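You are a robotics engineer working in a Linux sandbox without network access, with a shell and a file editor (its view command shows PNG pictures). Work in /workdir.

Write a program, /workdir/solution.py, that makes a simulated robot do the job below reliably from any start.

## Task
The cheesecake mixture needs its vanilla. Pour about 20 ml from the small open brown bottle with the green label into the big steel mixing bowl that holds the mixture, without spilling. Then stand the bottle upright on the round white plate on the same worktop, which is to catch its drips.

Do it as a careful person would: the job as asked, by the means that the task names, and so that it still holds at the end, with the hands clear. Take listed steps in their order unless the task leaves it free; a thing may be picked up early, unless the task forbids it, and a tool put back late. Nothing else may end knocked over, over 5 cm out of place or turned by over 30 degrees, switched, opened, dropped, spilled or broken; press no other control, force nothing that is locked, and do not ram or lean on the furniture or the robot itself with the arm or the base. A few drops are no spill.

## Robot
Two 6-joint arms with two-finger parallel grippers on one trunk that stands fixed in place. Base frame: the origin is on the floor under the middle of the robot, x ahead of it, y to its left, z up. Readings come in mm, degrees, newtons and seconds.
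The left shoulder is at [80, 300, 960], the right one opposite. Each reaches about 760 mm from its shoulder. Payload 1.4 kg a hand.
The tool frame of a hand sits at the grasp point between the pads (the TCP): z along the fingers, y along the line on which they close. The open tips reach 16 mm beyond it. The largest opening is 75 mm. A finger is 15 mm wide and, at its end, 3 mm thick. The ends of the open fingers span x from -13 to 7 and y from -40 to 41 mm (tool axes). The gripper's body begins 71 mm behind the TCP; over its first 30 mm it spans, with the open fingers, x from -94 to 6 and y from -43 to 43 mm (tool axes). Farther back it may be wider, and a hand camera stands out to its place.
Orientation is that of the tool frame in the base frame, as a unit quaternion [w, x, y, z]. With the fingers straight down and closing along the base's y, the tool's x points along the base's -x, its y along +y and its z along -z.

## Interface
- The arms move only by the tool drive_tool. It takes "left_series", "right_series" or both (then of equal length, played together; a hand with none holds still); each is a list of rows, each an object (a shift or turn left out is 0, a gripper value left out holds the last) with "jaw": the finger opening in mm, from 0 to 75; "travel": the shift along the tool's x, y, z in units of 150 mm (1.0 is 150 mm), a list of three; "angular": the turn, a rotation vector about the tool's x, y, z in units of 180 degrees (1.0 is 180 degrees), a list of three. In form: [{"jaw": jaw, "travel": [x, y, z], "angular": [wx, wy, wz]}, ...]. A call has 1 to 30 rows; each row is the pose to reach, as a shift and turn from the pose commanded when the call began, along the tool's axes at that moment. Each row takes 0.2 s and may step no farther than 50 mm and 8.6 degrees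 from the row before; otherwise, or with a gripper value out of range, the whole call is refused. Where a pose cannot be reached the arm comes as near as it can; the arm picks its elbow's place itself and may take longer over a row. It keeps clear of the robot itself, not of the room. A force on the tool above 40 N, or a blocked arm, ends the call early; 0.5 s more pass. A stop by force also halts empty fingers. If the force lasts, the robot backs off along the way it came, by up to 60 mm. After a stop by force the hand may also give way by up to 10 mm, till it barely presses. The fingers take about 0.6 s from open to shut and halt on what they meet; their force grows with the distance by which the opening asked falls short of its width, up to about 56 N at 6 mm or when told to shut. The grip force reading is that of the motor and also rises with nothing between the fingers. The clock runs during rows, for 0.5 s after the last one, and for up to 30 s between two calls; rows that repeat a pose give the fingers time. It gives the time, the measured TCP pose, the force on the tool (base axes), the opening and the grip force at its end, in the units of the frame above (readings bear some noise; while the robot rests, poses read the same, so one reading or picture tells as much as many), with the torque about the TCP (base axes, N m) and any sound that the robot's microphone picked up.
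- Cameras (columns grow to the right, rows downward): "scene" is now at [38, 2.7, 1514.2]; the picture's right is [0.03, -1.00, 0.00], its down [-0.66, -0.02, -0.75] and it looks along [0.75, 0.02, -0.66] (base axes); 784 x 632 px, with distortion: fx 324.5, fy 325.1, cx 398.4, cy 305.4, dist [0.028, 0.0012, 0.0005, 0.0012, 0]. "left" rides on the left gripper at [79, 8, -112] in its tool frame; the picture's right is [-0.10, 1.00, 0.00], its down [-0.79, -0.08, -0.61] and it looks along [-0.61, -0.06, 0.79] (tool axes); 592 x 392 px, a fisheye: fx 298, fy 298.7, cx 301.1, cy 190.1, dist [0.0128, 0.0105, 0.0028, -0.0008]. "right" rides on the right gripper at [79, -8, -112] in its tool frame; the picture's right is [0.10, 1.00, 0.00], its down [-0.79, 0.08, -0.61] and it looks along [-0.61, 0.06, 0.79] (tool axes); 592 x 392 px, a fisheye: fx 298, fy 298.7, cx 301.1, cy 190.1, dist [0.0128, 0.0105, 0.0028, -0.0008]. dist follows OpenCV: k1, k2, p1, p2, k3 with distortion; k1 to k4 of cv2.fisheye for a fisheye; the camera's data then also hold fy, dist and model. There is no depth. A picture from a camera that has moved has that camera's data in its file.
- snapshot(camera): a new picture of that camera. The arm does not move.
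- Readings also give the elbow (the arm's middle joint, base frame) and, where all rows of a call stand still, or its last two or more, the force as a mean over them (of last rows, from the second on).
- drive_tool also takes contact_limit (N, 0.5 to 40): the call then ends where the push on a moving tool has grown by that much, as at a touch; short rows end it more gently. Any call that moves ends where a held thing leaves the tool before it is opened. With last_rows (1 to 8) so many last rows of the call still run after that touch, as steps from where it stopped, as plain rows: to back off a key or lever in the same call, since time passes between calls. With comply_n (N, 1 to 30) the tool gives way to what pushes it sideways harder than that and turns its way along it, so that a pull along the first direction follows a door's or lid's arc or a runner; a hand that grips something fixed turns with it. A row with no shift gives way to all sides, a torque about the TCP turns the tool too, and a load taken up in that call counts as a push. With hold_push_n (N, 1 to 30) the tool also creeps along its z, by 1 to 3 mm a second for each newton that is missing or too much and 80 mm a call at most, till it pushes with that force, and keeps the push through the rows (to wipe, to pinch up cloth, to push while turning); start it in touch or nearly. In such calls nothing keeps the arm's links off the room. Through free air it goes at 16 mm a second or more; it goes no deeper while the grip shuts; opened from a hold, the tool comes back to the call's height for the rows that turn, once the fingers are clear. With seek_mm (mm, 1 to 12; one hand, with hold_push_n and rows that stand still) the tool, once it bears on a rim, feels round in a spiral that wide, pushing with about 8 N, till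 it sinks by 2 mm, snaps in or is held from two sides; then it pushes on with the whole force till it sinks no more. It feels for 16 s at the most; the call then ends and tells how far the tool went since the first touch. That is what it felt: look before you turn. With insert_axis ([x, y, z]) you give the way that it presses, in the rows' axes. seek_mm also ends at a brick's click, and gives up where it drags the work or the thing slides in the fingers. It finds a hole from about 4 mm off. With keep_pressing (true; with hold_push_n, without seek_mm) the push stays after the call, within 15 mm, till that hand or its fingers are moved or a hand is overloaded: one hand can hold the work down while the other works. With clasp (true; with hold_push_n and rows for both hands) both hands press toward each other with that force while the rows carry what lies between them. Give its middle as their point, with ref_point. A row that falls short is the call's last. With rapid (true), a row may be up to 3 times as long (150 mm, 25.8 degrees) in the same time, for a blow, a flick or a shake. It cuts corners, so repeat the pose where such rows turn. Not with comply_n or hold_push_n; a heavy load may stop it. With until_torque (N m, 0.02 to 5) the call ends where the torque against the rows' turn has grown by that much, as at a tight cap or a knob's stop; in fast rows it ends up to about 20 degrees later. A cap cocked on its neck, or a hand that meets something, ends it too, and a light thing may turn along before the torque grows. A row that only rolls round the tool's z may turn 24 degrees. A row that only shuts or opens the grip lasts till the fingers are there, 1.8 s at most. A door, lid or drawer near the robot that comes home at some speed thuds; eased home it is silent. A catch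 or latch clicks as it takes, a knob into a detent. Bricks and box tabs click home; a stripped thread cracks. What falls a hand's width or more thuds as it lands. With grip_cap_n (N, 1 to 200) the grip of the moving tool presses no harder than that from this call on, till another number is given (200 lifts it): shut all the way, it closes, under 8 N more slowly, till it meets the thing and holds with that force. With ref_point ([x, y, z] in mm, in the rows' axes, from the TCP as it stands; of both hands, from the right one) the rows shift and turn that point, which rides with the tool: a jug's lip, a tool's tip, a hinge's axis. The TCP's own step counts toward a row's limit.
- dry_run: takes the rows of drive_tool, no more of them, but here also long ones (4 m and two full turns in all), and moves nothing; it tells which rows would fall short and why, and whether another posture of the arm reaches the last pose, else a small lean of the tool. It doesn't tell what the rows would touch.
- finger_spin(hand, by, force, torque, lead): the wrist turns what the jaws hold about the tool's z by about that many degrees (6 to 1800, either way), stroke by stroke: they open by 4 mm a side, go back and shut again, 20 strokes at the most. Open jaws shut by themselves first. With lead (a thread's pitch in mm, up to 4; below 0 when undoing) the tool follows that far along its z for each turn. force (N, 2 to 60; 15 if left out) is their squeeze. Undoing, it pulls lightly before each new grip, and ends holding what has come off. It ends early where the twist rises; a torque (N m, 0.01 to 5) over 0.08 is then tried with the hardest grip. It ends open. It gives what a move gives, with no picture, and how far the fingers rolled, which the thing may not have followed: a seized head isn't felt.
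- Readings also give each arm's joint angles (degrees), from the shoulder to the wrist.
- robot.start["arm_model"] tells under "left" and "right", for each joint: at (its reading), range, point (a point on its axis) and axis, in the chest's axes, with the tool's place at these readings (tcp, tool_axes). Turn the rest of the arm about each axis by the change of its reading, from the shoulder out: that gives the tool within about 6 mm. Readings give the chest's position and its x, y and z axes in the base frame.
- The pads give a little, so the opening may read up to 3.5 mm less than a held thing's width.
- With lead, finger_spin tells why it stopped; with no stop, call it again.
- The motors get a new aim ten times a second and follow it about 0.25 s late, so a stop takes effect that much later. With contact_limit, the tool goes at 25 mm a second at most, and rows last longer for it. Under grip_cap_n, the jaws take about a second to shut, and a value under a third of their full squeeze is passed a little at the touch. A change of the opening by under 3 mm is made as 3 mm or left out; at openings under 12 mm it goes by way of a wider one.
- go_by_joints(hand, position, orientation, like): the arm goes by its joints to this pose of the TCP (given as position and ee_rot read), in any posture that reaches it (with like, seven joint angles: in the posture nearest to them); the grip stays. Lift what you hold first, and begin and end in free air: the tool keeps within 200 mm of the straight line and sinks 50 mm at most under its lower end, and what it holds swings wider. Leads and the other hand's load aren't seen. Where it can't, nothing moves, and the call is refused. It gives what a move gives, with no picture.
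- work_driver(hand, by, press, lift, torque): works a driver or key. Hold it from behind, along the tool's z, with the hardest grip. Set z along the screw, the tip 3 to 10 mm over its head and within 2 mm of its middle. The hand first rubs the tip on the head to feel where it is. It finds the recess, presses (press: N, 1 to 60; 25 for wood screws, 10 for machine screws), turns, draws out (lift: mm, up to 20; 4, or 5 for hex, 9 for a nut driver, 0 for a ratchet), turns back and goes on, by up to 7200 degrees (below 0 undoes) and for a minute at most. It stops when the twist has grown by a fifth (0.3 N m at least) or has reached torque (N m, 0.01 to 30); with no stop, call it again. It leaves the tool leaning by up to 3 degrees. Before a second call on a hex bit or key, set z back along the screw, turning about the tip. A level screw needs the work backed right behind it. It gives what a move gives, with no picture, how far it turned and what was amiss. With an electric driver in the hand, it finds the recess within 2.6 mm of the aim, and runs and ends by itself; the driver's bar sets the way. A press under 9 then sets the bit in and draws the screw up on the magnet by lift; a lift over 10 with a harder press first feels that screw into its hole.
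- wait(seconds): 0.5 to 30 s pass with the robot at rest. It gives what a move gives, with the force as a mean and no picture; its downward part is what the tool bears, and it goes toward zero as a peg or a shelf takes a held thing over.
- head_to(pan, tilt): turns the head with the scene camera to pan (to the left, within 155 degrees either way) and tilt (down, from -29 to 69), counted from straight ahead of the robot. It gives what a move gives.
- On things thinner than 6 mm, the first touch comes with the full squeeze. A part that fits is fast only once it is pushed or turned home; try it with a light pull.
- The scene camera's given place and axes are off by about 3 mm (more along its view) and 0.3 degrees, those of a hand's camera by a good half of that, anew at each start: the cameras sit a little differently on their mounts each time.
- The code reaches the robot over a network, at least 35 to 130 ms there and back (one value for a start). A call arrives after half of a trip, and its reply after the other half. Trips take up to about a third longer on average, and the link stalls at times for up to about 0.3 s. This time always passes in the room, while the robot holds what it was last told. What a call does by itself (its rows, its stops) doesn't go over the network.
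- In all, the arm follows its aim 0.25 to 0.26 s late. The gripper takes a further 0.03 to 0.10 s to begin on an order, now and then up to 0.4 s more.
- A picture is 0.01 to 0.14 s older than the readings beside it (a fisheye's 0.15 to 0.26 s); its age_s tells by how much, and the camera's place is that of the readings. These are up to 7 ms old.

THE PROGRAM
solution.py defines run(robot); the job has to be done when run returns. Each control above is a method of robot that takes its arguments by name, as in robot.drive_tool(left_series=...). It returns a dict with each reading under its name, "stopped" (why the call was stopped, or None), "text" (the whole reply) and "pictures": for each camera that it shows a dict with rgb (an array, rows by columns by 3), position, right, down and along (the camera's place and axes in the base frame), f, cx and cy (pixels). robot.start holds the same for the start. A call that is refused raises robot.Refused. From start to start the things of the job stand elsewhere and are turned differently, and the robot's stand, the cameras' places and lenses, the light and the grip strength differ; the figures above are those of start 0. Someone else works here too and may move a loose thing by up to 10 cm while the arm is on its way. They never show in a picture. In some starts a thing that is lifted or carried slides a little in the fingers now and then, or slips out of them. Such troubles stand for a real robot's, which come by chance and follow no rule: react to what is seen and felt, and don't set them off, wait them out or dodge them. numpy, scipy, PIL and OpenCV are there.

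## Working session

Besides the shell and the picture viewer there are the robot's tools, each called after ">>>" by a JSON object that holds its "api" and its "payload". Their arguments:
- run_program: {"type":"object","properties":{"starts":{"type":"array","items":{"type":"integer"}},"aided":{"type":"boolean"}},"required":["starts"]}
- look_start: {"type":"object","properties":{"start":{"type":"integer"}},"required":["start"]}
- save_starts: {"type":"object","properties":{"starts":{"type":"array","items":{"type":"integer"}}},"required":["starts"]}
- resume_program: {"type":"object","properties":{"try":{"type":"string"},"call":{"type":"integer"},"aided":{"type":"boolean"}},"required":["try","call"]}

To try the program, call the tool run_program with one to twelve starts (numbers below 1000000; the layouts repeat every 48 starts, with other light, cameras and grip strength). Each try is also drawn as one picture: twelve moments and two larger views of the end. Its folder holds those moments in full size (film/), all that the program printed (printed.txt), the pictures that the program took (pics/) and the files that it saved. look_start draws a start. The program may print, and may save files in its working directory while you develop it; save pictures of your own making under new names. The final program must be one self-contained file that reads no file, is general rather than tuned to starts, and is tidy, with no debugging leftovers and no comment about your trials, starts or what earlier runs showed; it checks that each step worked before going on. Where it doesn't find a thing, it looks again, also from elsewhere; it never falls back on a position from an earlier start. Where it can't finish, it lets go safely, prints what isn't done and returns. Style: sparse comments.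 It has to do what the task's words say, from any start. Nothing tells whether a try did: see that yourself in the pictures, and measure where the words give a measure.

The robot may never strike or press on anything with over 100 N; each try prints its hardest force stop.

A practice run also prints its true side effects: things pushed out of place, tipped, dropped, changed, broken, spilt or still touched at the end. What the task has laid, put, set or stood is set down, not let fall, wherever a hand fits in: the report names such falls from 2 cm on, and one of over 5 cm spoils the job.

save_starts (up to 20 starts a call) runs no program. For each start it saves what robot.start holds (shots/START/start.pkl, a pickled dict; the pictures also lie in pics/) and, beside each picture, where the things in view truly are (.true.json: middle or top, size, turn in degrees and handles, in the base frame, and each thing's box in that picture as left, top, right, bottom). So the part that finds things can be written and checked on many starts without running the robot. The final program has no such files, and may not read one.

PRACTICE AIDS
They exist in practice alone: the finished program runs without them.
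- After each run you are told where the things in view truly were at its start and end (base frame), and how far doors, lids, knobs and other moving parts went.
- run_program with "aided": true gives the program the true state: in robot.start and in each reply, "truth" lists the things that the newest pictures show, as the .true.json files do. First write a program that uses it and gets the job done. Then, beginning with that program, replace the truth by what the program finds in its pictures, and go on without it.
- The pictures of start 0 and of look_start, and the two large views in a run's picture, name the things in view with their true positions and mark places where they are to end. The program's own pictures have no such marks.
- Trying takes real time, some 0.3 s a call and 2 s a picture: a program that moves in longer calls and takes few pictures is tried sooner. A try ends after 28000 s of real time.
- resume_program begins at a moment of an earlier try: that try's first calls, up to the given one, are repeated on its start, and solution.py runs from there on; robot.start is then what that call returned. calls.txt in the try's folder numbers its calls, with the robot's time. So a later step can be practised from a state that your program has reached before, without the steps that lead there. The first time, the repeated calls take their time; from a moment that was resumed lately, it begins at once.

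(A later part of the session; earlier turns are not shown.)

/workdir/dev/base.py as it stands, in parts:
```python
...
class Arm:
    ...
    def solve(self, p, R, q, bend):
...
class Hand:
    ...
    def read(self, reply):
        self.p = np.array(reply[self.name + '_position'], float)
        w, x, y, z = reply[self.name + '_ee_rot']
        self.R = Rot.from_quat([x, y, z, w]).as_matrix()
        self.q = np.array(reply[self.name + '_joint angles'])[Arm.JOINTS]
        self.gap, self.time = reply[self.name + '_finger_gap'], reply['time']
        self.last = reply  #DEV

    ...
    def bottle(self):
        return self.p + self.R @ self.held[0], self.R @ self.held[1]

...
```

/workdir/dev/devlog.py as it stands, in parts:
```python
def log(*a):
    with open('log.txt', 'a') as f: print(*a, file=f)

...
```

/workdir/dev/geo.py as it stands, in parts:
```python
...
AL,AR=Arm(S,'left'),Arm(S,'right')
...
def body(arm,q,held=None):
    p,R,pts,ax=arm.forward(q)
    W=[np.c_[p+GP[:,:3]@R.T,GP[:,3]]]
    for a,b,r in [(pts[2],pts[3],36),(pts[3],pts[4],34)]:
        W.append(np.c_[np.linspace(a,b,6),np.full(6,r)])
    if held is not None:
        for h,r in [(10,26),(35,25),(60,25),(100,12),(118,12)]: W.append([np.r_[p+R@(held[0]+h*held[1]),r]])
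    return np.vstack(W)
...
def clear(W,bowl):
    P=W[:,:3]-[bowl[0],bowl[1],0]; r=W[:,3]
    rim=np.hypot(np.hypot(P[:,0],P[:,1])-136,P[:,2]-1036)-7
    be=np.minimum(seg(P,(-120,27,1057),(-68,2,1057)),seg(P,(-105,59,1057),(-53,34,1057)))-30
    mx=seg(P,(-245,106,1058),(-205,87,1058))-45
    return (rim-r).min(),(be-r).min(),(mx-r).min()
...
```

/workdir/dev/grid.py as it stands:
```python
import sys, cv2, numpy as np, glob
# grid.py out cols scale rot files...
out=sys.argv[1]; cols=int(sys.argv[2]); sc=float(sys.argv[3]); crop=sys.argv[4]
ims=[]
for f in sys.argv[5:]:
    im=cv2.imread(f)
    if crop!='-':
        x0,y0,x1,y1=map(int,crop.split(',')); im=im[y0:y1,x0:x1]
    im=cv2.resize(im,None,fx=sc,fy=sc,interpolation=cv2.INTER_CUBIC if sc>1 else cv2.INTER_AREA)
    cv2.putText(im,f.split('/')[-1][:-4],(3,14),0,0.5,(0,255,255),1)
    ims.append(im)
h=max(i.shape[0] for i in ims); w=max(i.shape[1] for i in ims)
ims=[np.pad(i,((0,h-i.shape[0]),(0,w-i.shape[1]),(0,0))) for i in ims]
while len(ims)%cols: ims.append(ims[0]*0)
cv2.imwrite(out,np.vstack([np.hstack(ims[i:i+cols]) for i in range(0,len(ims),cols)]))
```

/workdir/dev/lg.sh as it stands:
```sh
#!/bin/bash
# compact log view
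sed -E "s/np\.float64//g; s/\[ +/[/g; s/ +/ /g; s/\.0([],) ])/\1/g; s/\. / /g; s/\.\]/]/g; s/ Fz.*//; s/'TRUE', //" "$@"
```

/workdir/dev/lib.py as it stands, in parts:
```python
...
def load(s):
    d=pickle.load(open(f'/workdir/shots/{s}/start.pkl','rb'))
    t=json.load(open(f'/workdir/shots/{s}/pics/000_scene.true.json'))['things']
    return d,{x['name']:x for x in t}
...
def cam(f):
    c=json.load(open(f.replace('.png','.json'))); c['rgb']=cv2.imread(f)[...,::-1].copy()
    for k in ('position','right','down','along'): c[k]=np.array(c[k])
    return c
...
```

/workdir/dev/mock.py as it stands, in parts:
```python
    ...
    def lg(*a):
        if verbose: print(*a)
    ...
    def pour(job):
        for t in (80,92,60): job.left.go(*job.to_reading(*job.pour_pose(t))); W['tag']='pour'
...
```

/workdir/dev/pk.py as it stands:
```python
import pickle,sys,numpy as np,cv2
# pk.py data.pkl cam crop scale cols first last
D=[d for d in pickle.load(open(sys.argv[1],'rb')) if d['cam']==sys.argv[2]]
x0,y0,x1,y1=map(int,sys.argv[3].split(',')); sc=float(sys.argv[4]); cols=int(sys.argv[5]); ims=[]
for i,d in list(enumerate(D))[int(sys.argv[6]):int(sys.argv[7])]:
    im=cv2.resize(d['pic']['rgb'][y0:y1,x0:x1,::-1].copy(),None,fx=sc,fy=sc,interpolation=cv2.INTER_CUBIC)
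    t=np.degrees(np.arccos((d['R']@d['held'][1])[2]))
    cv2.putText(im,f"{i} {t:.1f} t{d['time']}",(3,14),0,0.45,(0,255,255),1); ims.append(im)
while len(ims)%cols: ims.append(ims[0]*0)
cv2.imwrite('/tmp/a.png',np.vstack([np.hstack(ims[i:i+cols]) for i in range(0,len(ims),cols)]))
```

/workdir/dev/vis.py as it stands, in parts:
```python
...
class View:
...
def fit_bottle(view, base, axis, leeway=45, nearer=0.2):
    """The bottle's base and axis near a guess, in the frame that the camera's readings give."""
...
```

View /tmp/a.png

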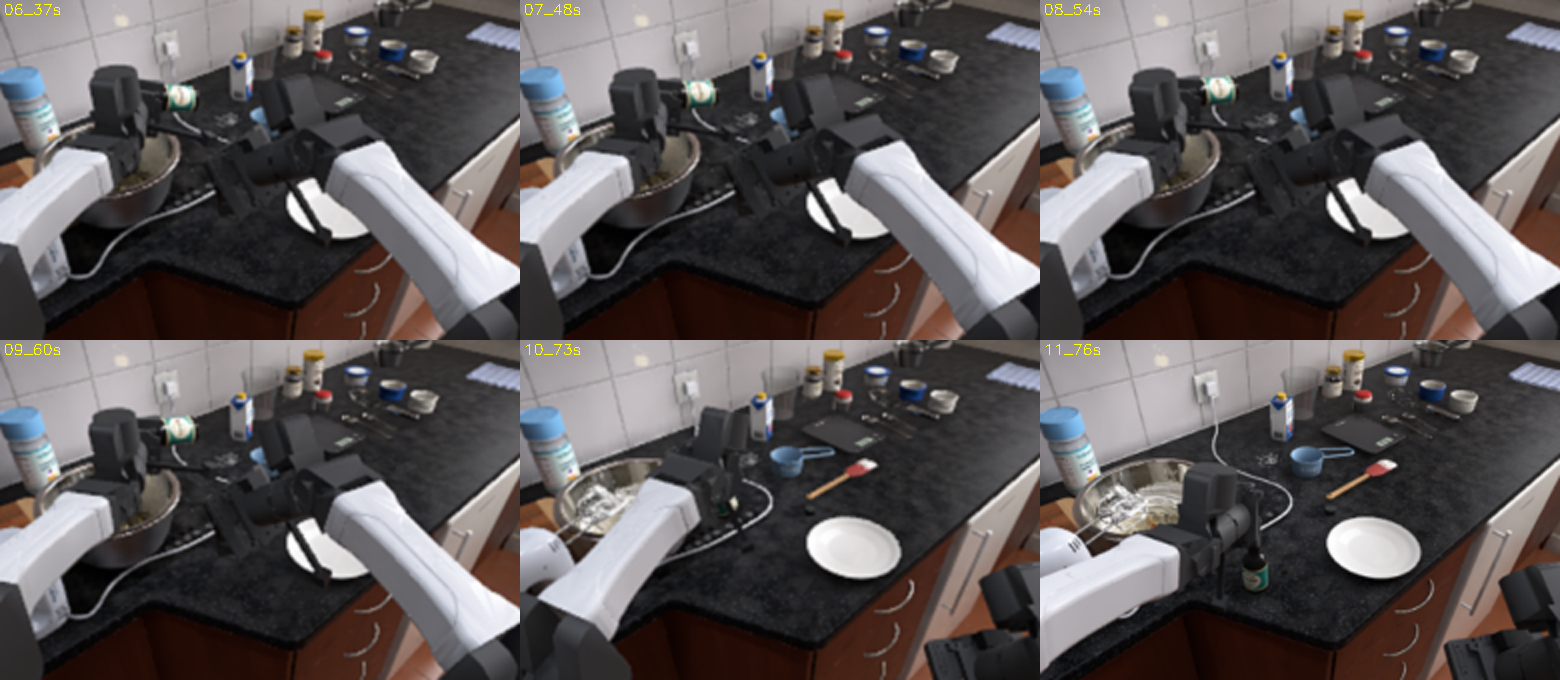

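View /tmp/b.png

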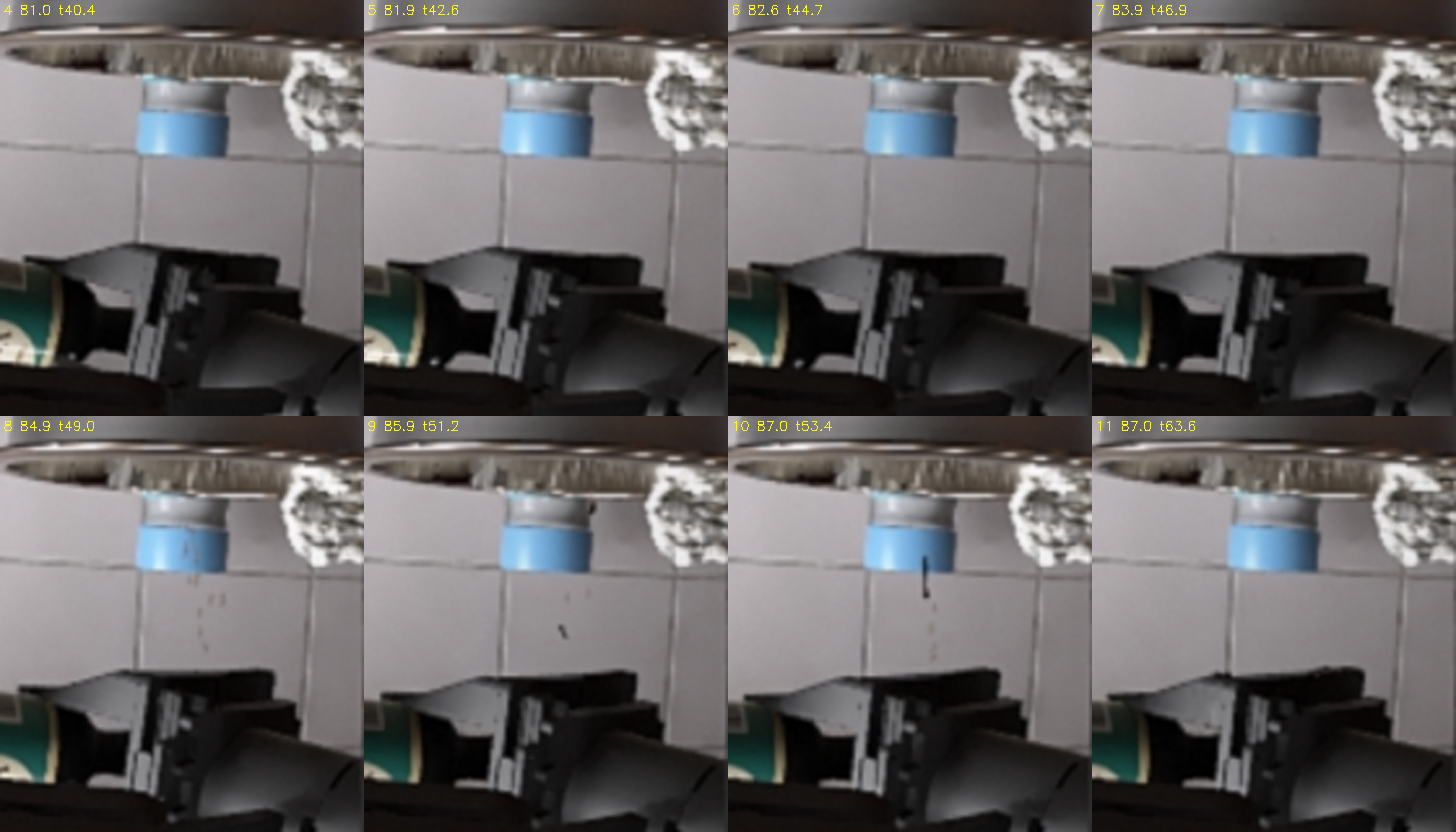

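```bash
cd /workdir && cat > /tmp/d.py <<'E'
import pickle,sys,numpy as np,cv2
D=[d for d in pickle.load(open(sys.argv[1],'rb')) if d['cam']=='left'][1:-1]
ims=[]
def L(d): return np.log(cv2.GaussianBlur(d['pic']['rgb'].astype(np.float32),(0,0),0.8)+10)
for i in range(int(sys.argv[2]),int(sys.argv[3]),2):
    a,b=D[i],D[i+1]
    df=L(a)-L(b); df-=np.median(df[::4,::4].reshape(-1,3),0)
    im=np.clip(128+df[215:345,430:592]*600,0,255).astype(np.uint8)[...,::-1].copy()
    im=cv2.resize(im,None,fx=2,fy=2)
    t=np.degrees(np.arccos((a['R']@a['held'][1])[2]))
    cv2.putText(im,f"{i} {t:.1f} t{a['time']}",(3,14),0,0.45,(0,255,255),1); ims.append(im)
cols=5
while len(ims)%cols: ims.append(ims[0]*0)
cv2.imwrite('/tmp/a.png',np.vstack([np.hstack(ims[i:i+cols]) for i in range(0,len(ims),cols)]))
print(D[5]['keys'])
E
python3 /tmp/d.py runs/009_start8/data.pkl 12 52
```

```text
{'stopped': None, 'text': 'taken', 'taken': ''}
```

View /tmp/a.png

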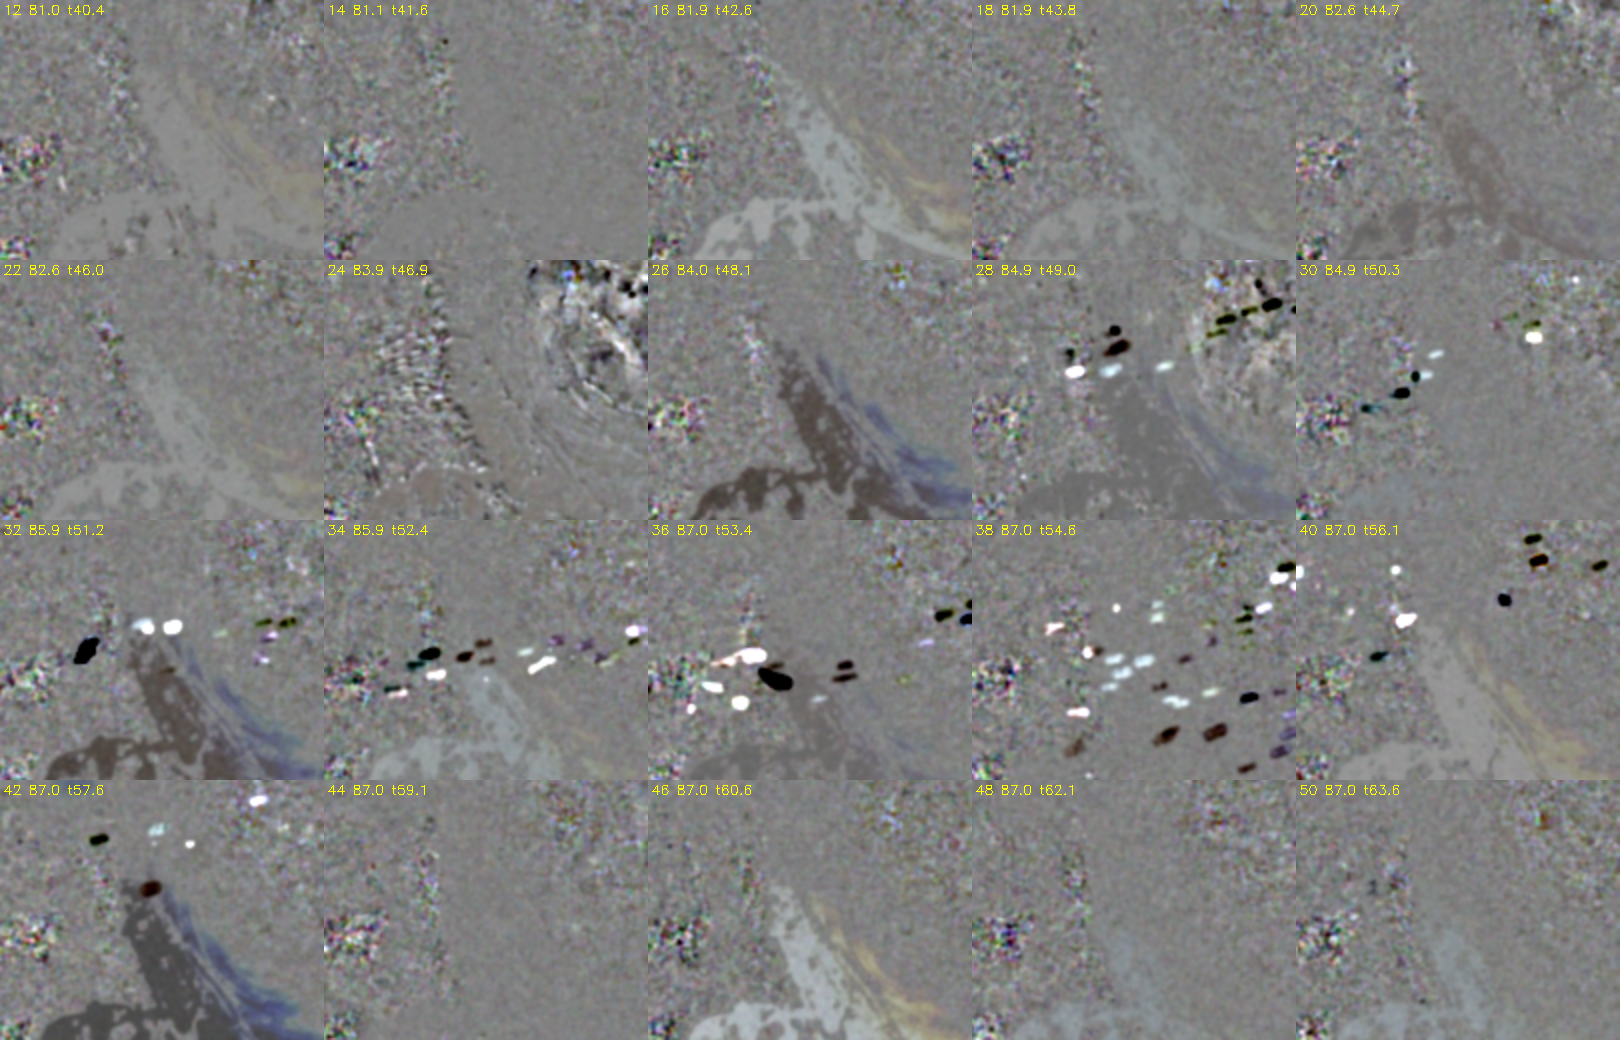

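```bash
cd /workdir
cat > /tmp/r.py <<'E'
__name__='x'
exec(open('/workdir/dev/geo.py').read())
for bowl in [(720,302),(685,266),(649,302)]:
  for el in (0,8,14,20,26,32):
    out=[]
    for B,dx,dy,z in itertools.product([90,105,120,135],[-50,-35,-20,-5],[-75,-62,-50],[1110,1125,1140,1155]):
        if np.hypot(dx,dy)>81: continue
        q=np.array([12,36,56,14,83,74.]);res=[]
        for tilt in (68,90):
            p,R,held=pour(bowl,tilt,B,dx,dy,z,el)
            q=AL.solve(p,R,q,3)
            if q is None: break
            res.append((q[2],*clear(body(AL,q,held),bowl),q[5]))
        else:
            res=np.array(res); m=res.min(0); out.append((B,dx,dy,z,'r',round(np.hypot(dx,dy)),*m[:3].round().astype(int),res[:,4].max().round(),round(516-516*np.cos(np.radians((m[0]-13.7)/2)))))
    out.sort(key=lambda o:-min(o[7],o[8],o[-1]*1.2))
    print(bowl,el,' | '.join(' '.join(map(str,o)) for o in out[:2]))
E
python3 /tmp/r.py
```

```text
(720, 302) 0 135 -50 -62 1155 r 80 60 56 40 90.0 42 | 120 -20 -75 1155 r 78 57 57 35 90.0 36
(720, 302) 8 120 -50 -62 1155 r 80 60 62 36 96.0 41 | 120 -35 -62 1155 r 71 52 63 32 96.0 29
(720, 302) 14 120 -50 -62 1140 r 80 53 50 32 100.0 31 | 105 -50 -62 1155 r 80 57 68 31 95.0 36
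(720, 302) 20 90 -50 -62 1155 r 80 46 71 27 91.0 21 | 90 -50 -50 1155 r 71 47 67 24 90.0 21
(720, 302) 26 105 -50 -62 1125 r 80 42 39 20 99.0 15 | 105 -50 -62 1110 r 80 49 26 14 99.0 24
(720, 302) 32 105 -50 -50 1110 r 71 29 20 7 100.0 5 | 105 -50 -62 1110 r 80 26 25 18 101.0 3
(685, 266) 0 135 -50 -62 1155 r 80 69 56 40 90.0 59 | 135 -20 -75 1155 r 78 54 57 44 90.0 32
(685, 266) 8 120 -20 -75 1155 r 78 55 63 39 97.0 33 | 135 -50 -62 1140 r 80 60 46 39 100.0 41
(685, 266) 14 120 -50 -62 1155 r 80 59 65 41 101.0 40 | 120 -35 -62 1155 r 71 52 66 36 101.0 29
(685, 266) 20 105 -50 -62 1155 r 80 58 68 35 99.0 37 | 120 -50 -62 1140 r 80 51 50 37 106.0 28
(685, 266) 26 105 -50 -62 1140 r 80 50 53 29 101.0 26 | 90 -50 -62 1155 r 80 49 71 31 93.0 24
(685, 266) 32 90 -50 -50 1140 r 71 41 52 18 93.0 15 | 105 -50 -62 1110 r 80 48 25 18 104.0 23
(649, 302) 0 135 -5 -75 1155 r 75 69 58 45 90.0 59 | 135 -20 -75 1155 r 78 75 56 43 90.0 71
(649, 302) 8 135 -20 -75 1155 r 78 62 63 49 100.0 44 | 135 -50 -62 1155 r 80 74 60 47 100.0 70
(649, 302) 14 135 -50 -62 1155 r 80 64 64 52 106.0 48 | 135 -35 -62 1155 r 71 58 64 47 106.0 37
(649, 302) 20 120 -50 -62 1155 r 80 67 65 46 104.0 54 | 120 -35 -62 1155 r 71 61 65 41 104.0 43
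(649, 302) 26 120 -50 -62 1140 r 80 60 50 42 108.0 41 | 120 -50 -50 1155 r 71 56 63 43 107.0 34
(649, 302) 32 90 -50 -62 1155 r 80 55 70 36 92.0 33 | 105 -50 -50 1155 r 71 52 64 39 101.0 29
```

```bash
cd /workdir && python3 dev/grid.py /tmp/a.png 4 3 300,170,440,290 $(ls runs/009_start8/pics/*scene.png | sed -n 3,4p) $(ls runs/009_start0/pics/*scene.png | sed -n 3,4p); ls runs/009_start0/pics/*left.png | head -8;  python3 dev/grid.py /tmp/b.png 4 1.3 150,0,450,300 $(ls runs/009_start0/pics/*left.png | sed -n 6,9p)
```

```text
runs/009_start0/pics/000_left.png
runs/009_start0/pics/003_left.png
runs/009_start0/pics/006_left.png
runs/009_start0/pics/008_left.png
runs/009_start0/pics/010_left.png
runs/009_start0/pics/012_left.png
runs/009_start0/pics/015_left.png
runs/009_start0/pics/018_left.png
```

View /tmp/a.png

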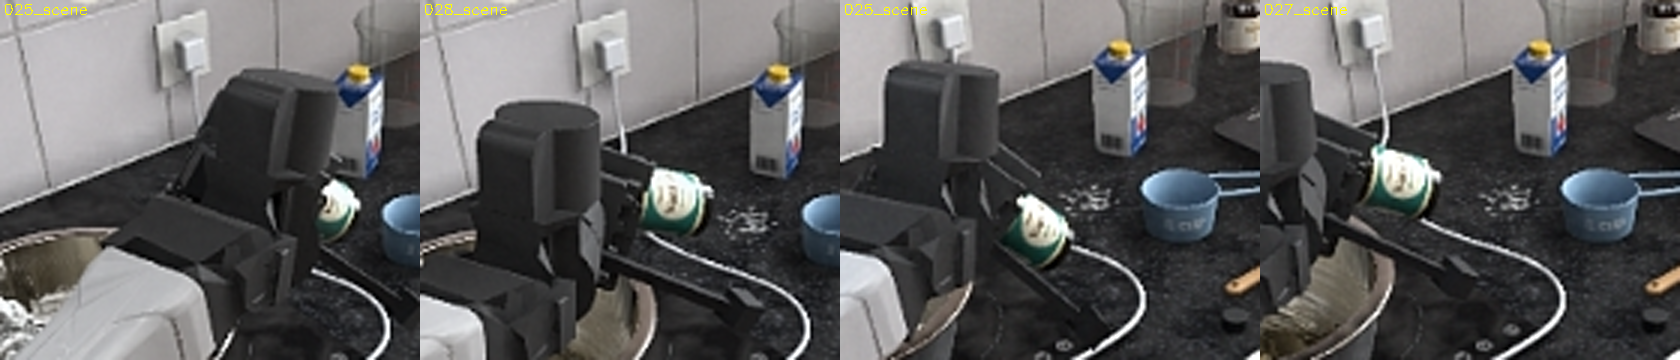

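View /tmp/b.png

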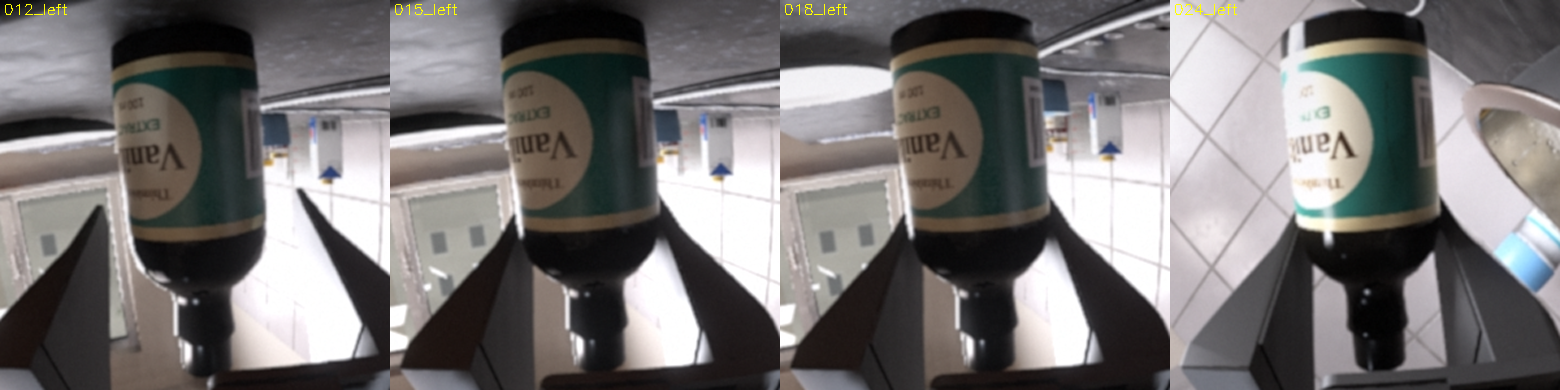

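```bash
cd /workdir && cat dev/draw.py; cat > /tmp/r.py <<'E'
import sys,glob,time,json; sys.path.insert(0,'/workdir/dev')
from lib import cam
exec(open('/workdir/dev/base.py').read()+open('/workdir/dev/vis.py').read())
from draw import *
ims=[]
for f in ['012','015','018','024']:
    c=cam(f'/workdir/runs/009_start0/pics/{f}_left.png')
    c['position']=np.array([79,8,-112.]);A=np.array([[-0.10,1,0],[-.79,-.08,-.61],[-.61,-.06,.79]]);u,_,vt=np.linalg.svd(A);A=u@vt;c['right'],c['down'],c['along']=A
    v=View(c)
    for h,pit,d in ((64,21,7),(70,24,0),(60,18,10)):
        ax=-np.array([np.cos(np.radians(pit)),0,np.sin(np.radians(pit))]); b=-h*ax+d*np.array([ax[2],0,-ax[0]])
        B,a,s=fit_bottle(v,b,ax,24,.08); print(f,round(-B@a,1),np.degrees(np.arcsin(-a[2])).round(1),(B+124*a).round(1),round(s,2))
E
python3 /tmp/r.py; cat runs/009_start0/pics/012_left.json | tr -d ' \n'; echo;  cat runs/009_start0/pics/015_left.json | tr -d ' \n'
```

```text
def draw_bottle(v,base,axis,size=300):
    im=v.rgb.astype('uint8').copy(); im=(255*(im/255.)**.7).astype('uint8')
    c=v.project(base+62*axis); half=80/v.pixel_mm(base+62*axis); k=size/(2*half)
    M=np.array([[k,0,size/2-k*c[0]],[0,k,size/2-k*c[1]]]); im=cv2.warpAffine(im,M,(size,size),flags=cv2.INTER_CUBIC)
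    s=unit(np.cross(axis,v.eye-base)); f=np.cross(s,axis)
    for h,r in [(0,24.3),(10.6,24.3),(62.2,24.3),(124,9.5)]:
        for a in np.radians(np.arange(-80,81,20)):
            p=M@np.r_[v.project(base+h*axis+r*(np.cos(a)*f+np.sin(a)*s)),1]; cv2.circle(im,(int(round(p[0])),int(round(p[1]))),1,(255,0,0),-1)
    return im
def sheet(ims,cols,out='dev/z.png'):
    ims=list(ims)
    while len(ims)%cols: ims.append(ims[0]*0)
    cv2.imwrite(out,np.vstack([np.hstack(ims[i:i+cols]) for i in range(0,len(ims),cols)])[...,::-1])
012 66.4 21.4 [-55.2   0.6 -16.9] 1.35
012 66.4 21.6 [-55.1   0.8 -17.4] 1.34
012 66.5 21.0 [-55.4   0.4 -16.3] 1.34
015 70.0 21.0 [-51.2   2.6 -17.2] 1.27
015 70.0 21.3 [-51.    2.7 -17.7] 1.27
015 70.1 20.7 [-51.3   2.6 -16.8] 1.27
018 69.8 21.7 [-51.1   2.8 -17.9] 1.24
018 69.8 22.0 [-51.    2.8 -18.4] 1.23
018 70.1 20.6 [-51.4   2.2 -16.5] 1.23
024 70.4 19.5 [-51.3  -0.6 -15.6] 1.17
024 70.0 21.2 [-50.8   0.1 -18.5] 1.16
024 70.4 19.3 [-51.4  -0.4 -15.4] 1.17
{"position":[457.7,132.7,946.1],"right":[0.4064,0.9137,-0.0051],"down":[-0.294,0.136,0.9461],"along":[0.8651,-0.3831,0.324],"f":298.0,"cx":301.1,"cy":190.1,"fy":298.7,"dist":[0.0128,0.0105,0.0028,-0.0008],"model":"fisheye","age_s":0.207}
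{"position":[457.9,132.5,946.5],"right":[0.408,0.913,-0.0074],"down":[-0.2933,0.1387,0.9459],"along":[0.8645,-0.3838,0.3244],"f":298.0,"cx":301.1,"cy":190.1,"fy":298.7,"dist":[0.0128,0.0105,0.0028,-0.0008],"model":"fisheye","age_s":0.22}
```

```bash
cd /workdir && cat >> dev/vis.py <<'E'


def count_drops(pictures):
    """Specks per picture that differ from what the resting hand camera shows in the other pictures."""
    frames = np.array([cv2.GaussianBlur(p[150:, 300:].astype(np.float32), (0, 0), 1.0) for p in pictures])
    typical = np.median(frames, 0)
    lit = ((typical > 40) & (typical < 210)).all(-1)
    gains = frames[:, lit].sum(1) / typical[lit].sum(0)
    frames = np.minimum(frames / gains[:, None, None], 250 / gains.max(0))
    typical = np.median(frames, 0)
    slope = np.hypot(*np.gradient(typical, axis=(0, 1)))
    noise = 1.5 * np.median(np.abs(frames[0] - frames[-1])[lit])
    specks = 0
    for frame in frames:
        odd = (np.abs(frame - typical) > 9 + 5 * noise + 0.3 * slope).any(-1)
        areas = cv2.connectedComponentsWithStats(odd.astype(np.uint8))[2][1:, cv2.CC_STAT_AREA]
        specks += np.sum(areas >= 4)
    return specks / len(frames)
E
cat > /tmp/r.py <<'E'
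import pickle
exec(open('/workdir/dev/base.py').read()+open('/workdir/dev/vis.py').read())
for f in ('009_start8','009_start0'):
    D=[d for d in pickle.load(open(f'/workdir/runs/{f}/data.pkl','rb')) if d['cam']=='left'][1:-1]
    for i in range(0,len(D)-3,4):
        a=D[i]; t=np.degrees(np.arccos((a['R']@a['held'][1])[2]))
        print(round(t,1),[round(float(count_drops([d['pic']['rgb'] for d in D[i+k:i+k+3]])),1) for k in (0,1)],end='; ')
    print()
E
python3 /tmp/r.py
```

```text
77.9 [16.7, 0.0]; 78.8 [0.0, 0.0]; 79.9 [1.3, 0.3]; 81.0 [18.0, 16.7]; 81.9 [0.3, 0.0]; 82.6 [0.0, 0.0]; 83.9 [1.3, 1.3]; 84.9 [4.0, 4.7]; 85.9 [4.0, 5.3]; 87.0 [10.0, 10.7]; 87.0 [8.3, 7.7]; 87.0 [0.3, 0.3]; 87.0 [0.0, 0.0]; 
78.0 [5.3, 2.3]; 79.0 [0.7, 0.3]; 80.0 [1.0, 0.0]; 81.2 [0.3, 0.3]; 81.9 [0.3, 0.3]; 83.3 [1.3, 0.3]; 84.1 [55.7, 34.3]; 84.9 [0.0, 0.0]; 86.0 [0.3, 0.3]; 87.1 [1.7, 0.3]; 87.1 [0.3, 0.0]; 87.1 [0.0, 0.0]; 87.1 [0.3, 0.3]; 
```

```bash
cd /workdir && cat > /tmp/r.py <<'E'
import pickle
exec(open('/workdir/dev/base.py').read()+open('/workdir/dev/vis.py').read().replace("        specks += np.sum(areas >= 4)","        specks += np.sum(areas >= 4); OD.append((odd,frame,typical,noise))"))
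ims=[]
for f,idx in (('009_start8',[8,12,16,24,44]),('009_start0',[4,20,24,32,48])):
    D=[d for d in pickle.load(open(f'/workdir/runs/{f}/data.pkl','rb')) if d['cam']=='left'][1:-1]
    for i in idx:
        OD=[]; count_drops([d['pic']['rgb'] for d in D[i:i+3]])
        im=OD[0][2].astype(np.uint8)[...,::-1].copy()
        for k,o in enumerate(OD): im[cv2.dilate(o[0].astype('uint8'),np.ones((2,2)))>0]=[(0,0,255),(0,255,0),(255,0,0)][k]
        cv2.putText(im,f'{f[-1]} {i} n{OD[0][3]:.1f}',(3,14),0,.45,(0,255,255)); ims.append(im)
        print(f,i,[(np.round(d['pic']['position'],1).tolist()) for d in D[i:i+3]])
cv2.imwrite('/tmp/a.png',np.vstack([np.hstack(ims[:5]),np.hstack(ims[5:])]))
E
python3 /tmp/r.py
```

```text
009_start8 8 [[547.0, 22.9, 1163.3], [546.9, 22.7, 1163.2], [546.9, 22.7, 1163.2]]
009_start8 12 [[547.0, 21.3, 1164.7], [547.3, 21.8, 1164.6], [547.4, 21.9, 1164.4]]
009_start8 16 [[547.8, 21.9, 1166.6], [547.8, 21.9, 1166.6], [547.8, 21.9, 1166.6]]
009_start8 24 [[548.3, 20.8, 1170.5], [548.3, 20.8, 1170.6], [548.2, 20.9, 1170.6]]
009_start8 44 [[548.5, 20.5, 1176.2], [548.5, 20.5, 1176.2], [548.5, 20.5, 1176.2]]
009_start0 4 [[631.0, 101.8, 1160.8], [630.9, 101.8, 1160.8], [630.9, 101.8, 1160.8]]
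009_start0 20 [[631.9, 100.3, 1168.4], [631.9, 100.3, 1168.4], [631.9, 100.3, 1168.4]]
009_start0 24 [[632.5, 99.6, 1169.8], [632.5, 100.4, 1170.3], [632.5, 99.7, 1168.1]]
009_start0 32 [[632.6, 99.3, 1171.8], [632.6, 99.3, 1171.8], [632.6, 99.3, 1171.9]]
009_start0 48 [[632.7, 99.4, 1174.9], [632.7, 99.4, 1174.9], [632.6, 99.4, 1175.0]]
```

View /tmp/a.png

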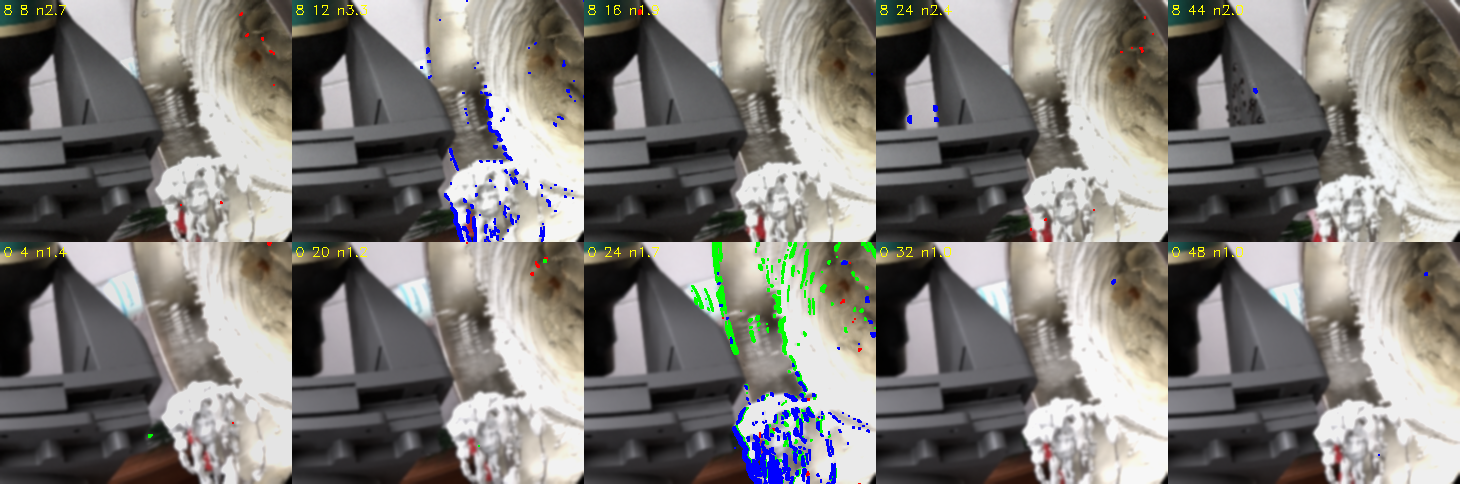

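```bash
cd /workdir && cat > /tmp/r.py <<'E'
import pickle
exec(open('/workdir/dev/base.py').read()+open('/workdir/dev/vis.py').read())
def blobs(pictures):
    frames = np.array([cv2.GaussianBlur(p[150:, 300:].astype(np.float32), (0, 0), 1.0) for p in pictures])
    typical = np.median(frames, 0)
    lit = ((typical > 40) & (typical < 210)).all(-1)
    gains = frames[:, lit].sum(1) / typical[lit].sum(0)
    frames = np.minimum(frames / gains[:, None, None], 250 / gains.max(0))
    typical = np.median(frames, 0); K=np.ones((3,3),np.uint8)
    lo,hi=cv2.erode(typical,K),cv2.dilate(typical,K)
    out=[]
    for f in frames:
        ex=np.maximum(lo-f,f-hi).max(-1)
        n,lab,st,cen=cv2.connectedComponentsWithStats((ex>9).astype(np.uint8))
        out+=[(int(cen[i][0]+300),int(cen[i][1]+150),int(st[i,4]),int(ex[lab==i].max())) for i in range(1,n) if st[i,4]>=3]
    return out
for f in ('009_start8','009_start0'):
    D=[d for d in pickle.load(open(f'/workdir/runs/{f}/data.pkl','rb')) if d['cam']=='left'][1:-1]
    for i in range(0,len(D)-3,4):
        a=D[i]; t=np.degrees(np.arccos((a['R']@a['held'][1])[2]))
        b=blobs([d['pic']['rgb'] for d in D[i:i+4]]); b.sort(key=lambda x:-x[3])
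        P=np.array([d['pic']['position'] for d in D[i:i+4]])
        print(round(t,1),'mv',np.ptp(P,axis=0).max().round(1),len(b),b[:7])
    print()
E
python3 /tmp/r.py
```

```text
77.9 mv 0.5 42 [(487, 390, 4, 33), (542, 215, 20, 30), (575, 223, 23, 30), (570, 200, 71, 26), (581, 199, 14, 25), (494, 346, 22, 24), (493, 390, 9, 24)]
78.8 mv 0.2 0 []
79.9 mv 0.2 28 [(561, 187, 9, 27), (540, 162, 14, 25), (545, 184, 22, 22), (564, 216, 7, 22), (480, 353, 17, 22), (536, 185, 7, 20), (572, 234, 7, 19)]
81.0 mv 0.6 47 [(462, 313, 5, 16), (461, 312, 6, 15), (576, 249, 7, 14), (459, 306, 4, 14), (435, 199, 8, 14), (435, 199, 6, 14), (577, 247, 14, 14)]
81.9 mv 0.0 1 [(354, 161, 8, 14)]
82.6 mv 0.5 0 []
83.9 mv 0.1 21 [(332, 268, 15, 49), (564, 198, 19, 24), (332, 268, 12, 24), (332, 269, 14, 23), (332, 268, 13, 22), (568, 166, 11, 16), (359, 257, 6, 16)]
84.9 mv 0.1 23 [(500, 250, 40, 111), (548, 253, 45, 96), (481, 270, 36, 68), (502, 258, 85, 63), (579, 237, 46, 62), (482, 281, 35, 58), (499, 269, 47, 45)]
85.9 mv 0.5 32 [(515, 267, 72, 203), (501, 267, 75, 146), (537, 286, 63, 102), (472, 280, 100, 76), (499, 283, 31, 66), (482, 281, 41, 63), (585, 269, 34, 57)]
87.0 mv 0.0 55 [(494, 293, 136, 199), (568, 303, 47, 111), (481, 282, 71, 90), (588, 264, 28, 71), (475, 305, 49, 67), (501, 258, 15, 58), (527, 322, 72, 56)]
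87.0 mv 0.1 40 [(533, 254, 40, 113), (396, 262, 93, 92), (483, 264, 38, 89), (413, 242, 71, 75), (428, 241, 57, 70), (550, 234, 30, 60), (505, 269, 85, 53)]
87.0 mv 0.0 2 [(386, 240, 6, 21), (386, 240, 6, 18)]
87.0 mv 0.0 0 []

78.0 mv 0.1 18 [(549, 390, 10, 20), (559, 390, 11, 20), (570, 218, 37, 19), (509, 322, 13, 18), (511, 358, 8, 18), (513, 390, 8, 18), (488, 335, 3, 15)]
79.0 mv 0.1 2 [(568, 151, 15, 31), (448, 342, 9, 21)]
80.0 mv 0.1 4 [(562, 216, 10, 16), (533, 369, 6, 14), (558, 153, 4, 13), (583, 156, 4, 10)]
81.2 mv 0.1 2 [(563, 200, 14, 14), (590, 155, 5, 12)]
81.9 mv 0.1 0 []
83.3 mv 0.0 6 [(552, 168, 15, 20), (539, 180, 10, 18), (552, 165, 11, 17), (546, 150, 3, 13), (473, 159, 5, 13), (578, 227, 8, 11)]
84.1 mv 2.2 206 [(448, 250, 133, 68), (457, 350, 135, 45), (464, 371, 34, 43), (479, 372, 79, 41), (587, 156, 59, 38), (430, 164, 150, 30), (496, 232, 34, 30)]
84.9 mv 0.1 0 []
86.0 mv 0.1 1 [(536, 189, 7, 14)]
87.1 mv 0.0 5 [(546, 163, 15, 21), (566, 187, 9, 20), (458, 313, 6, 16), (550, 182, 6, 13), (590, 218, 3, 10)]
87.1 mv 0.0 0 []
87.1 mv 0.1 0 []
87.1 mv 0.1 0 []
```

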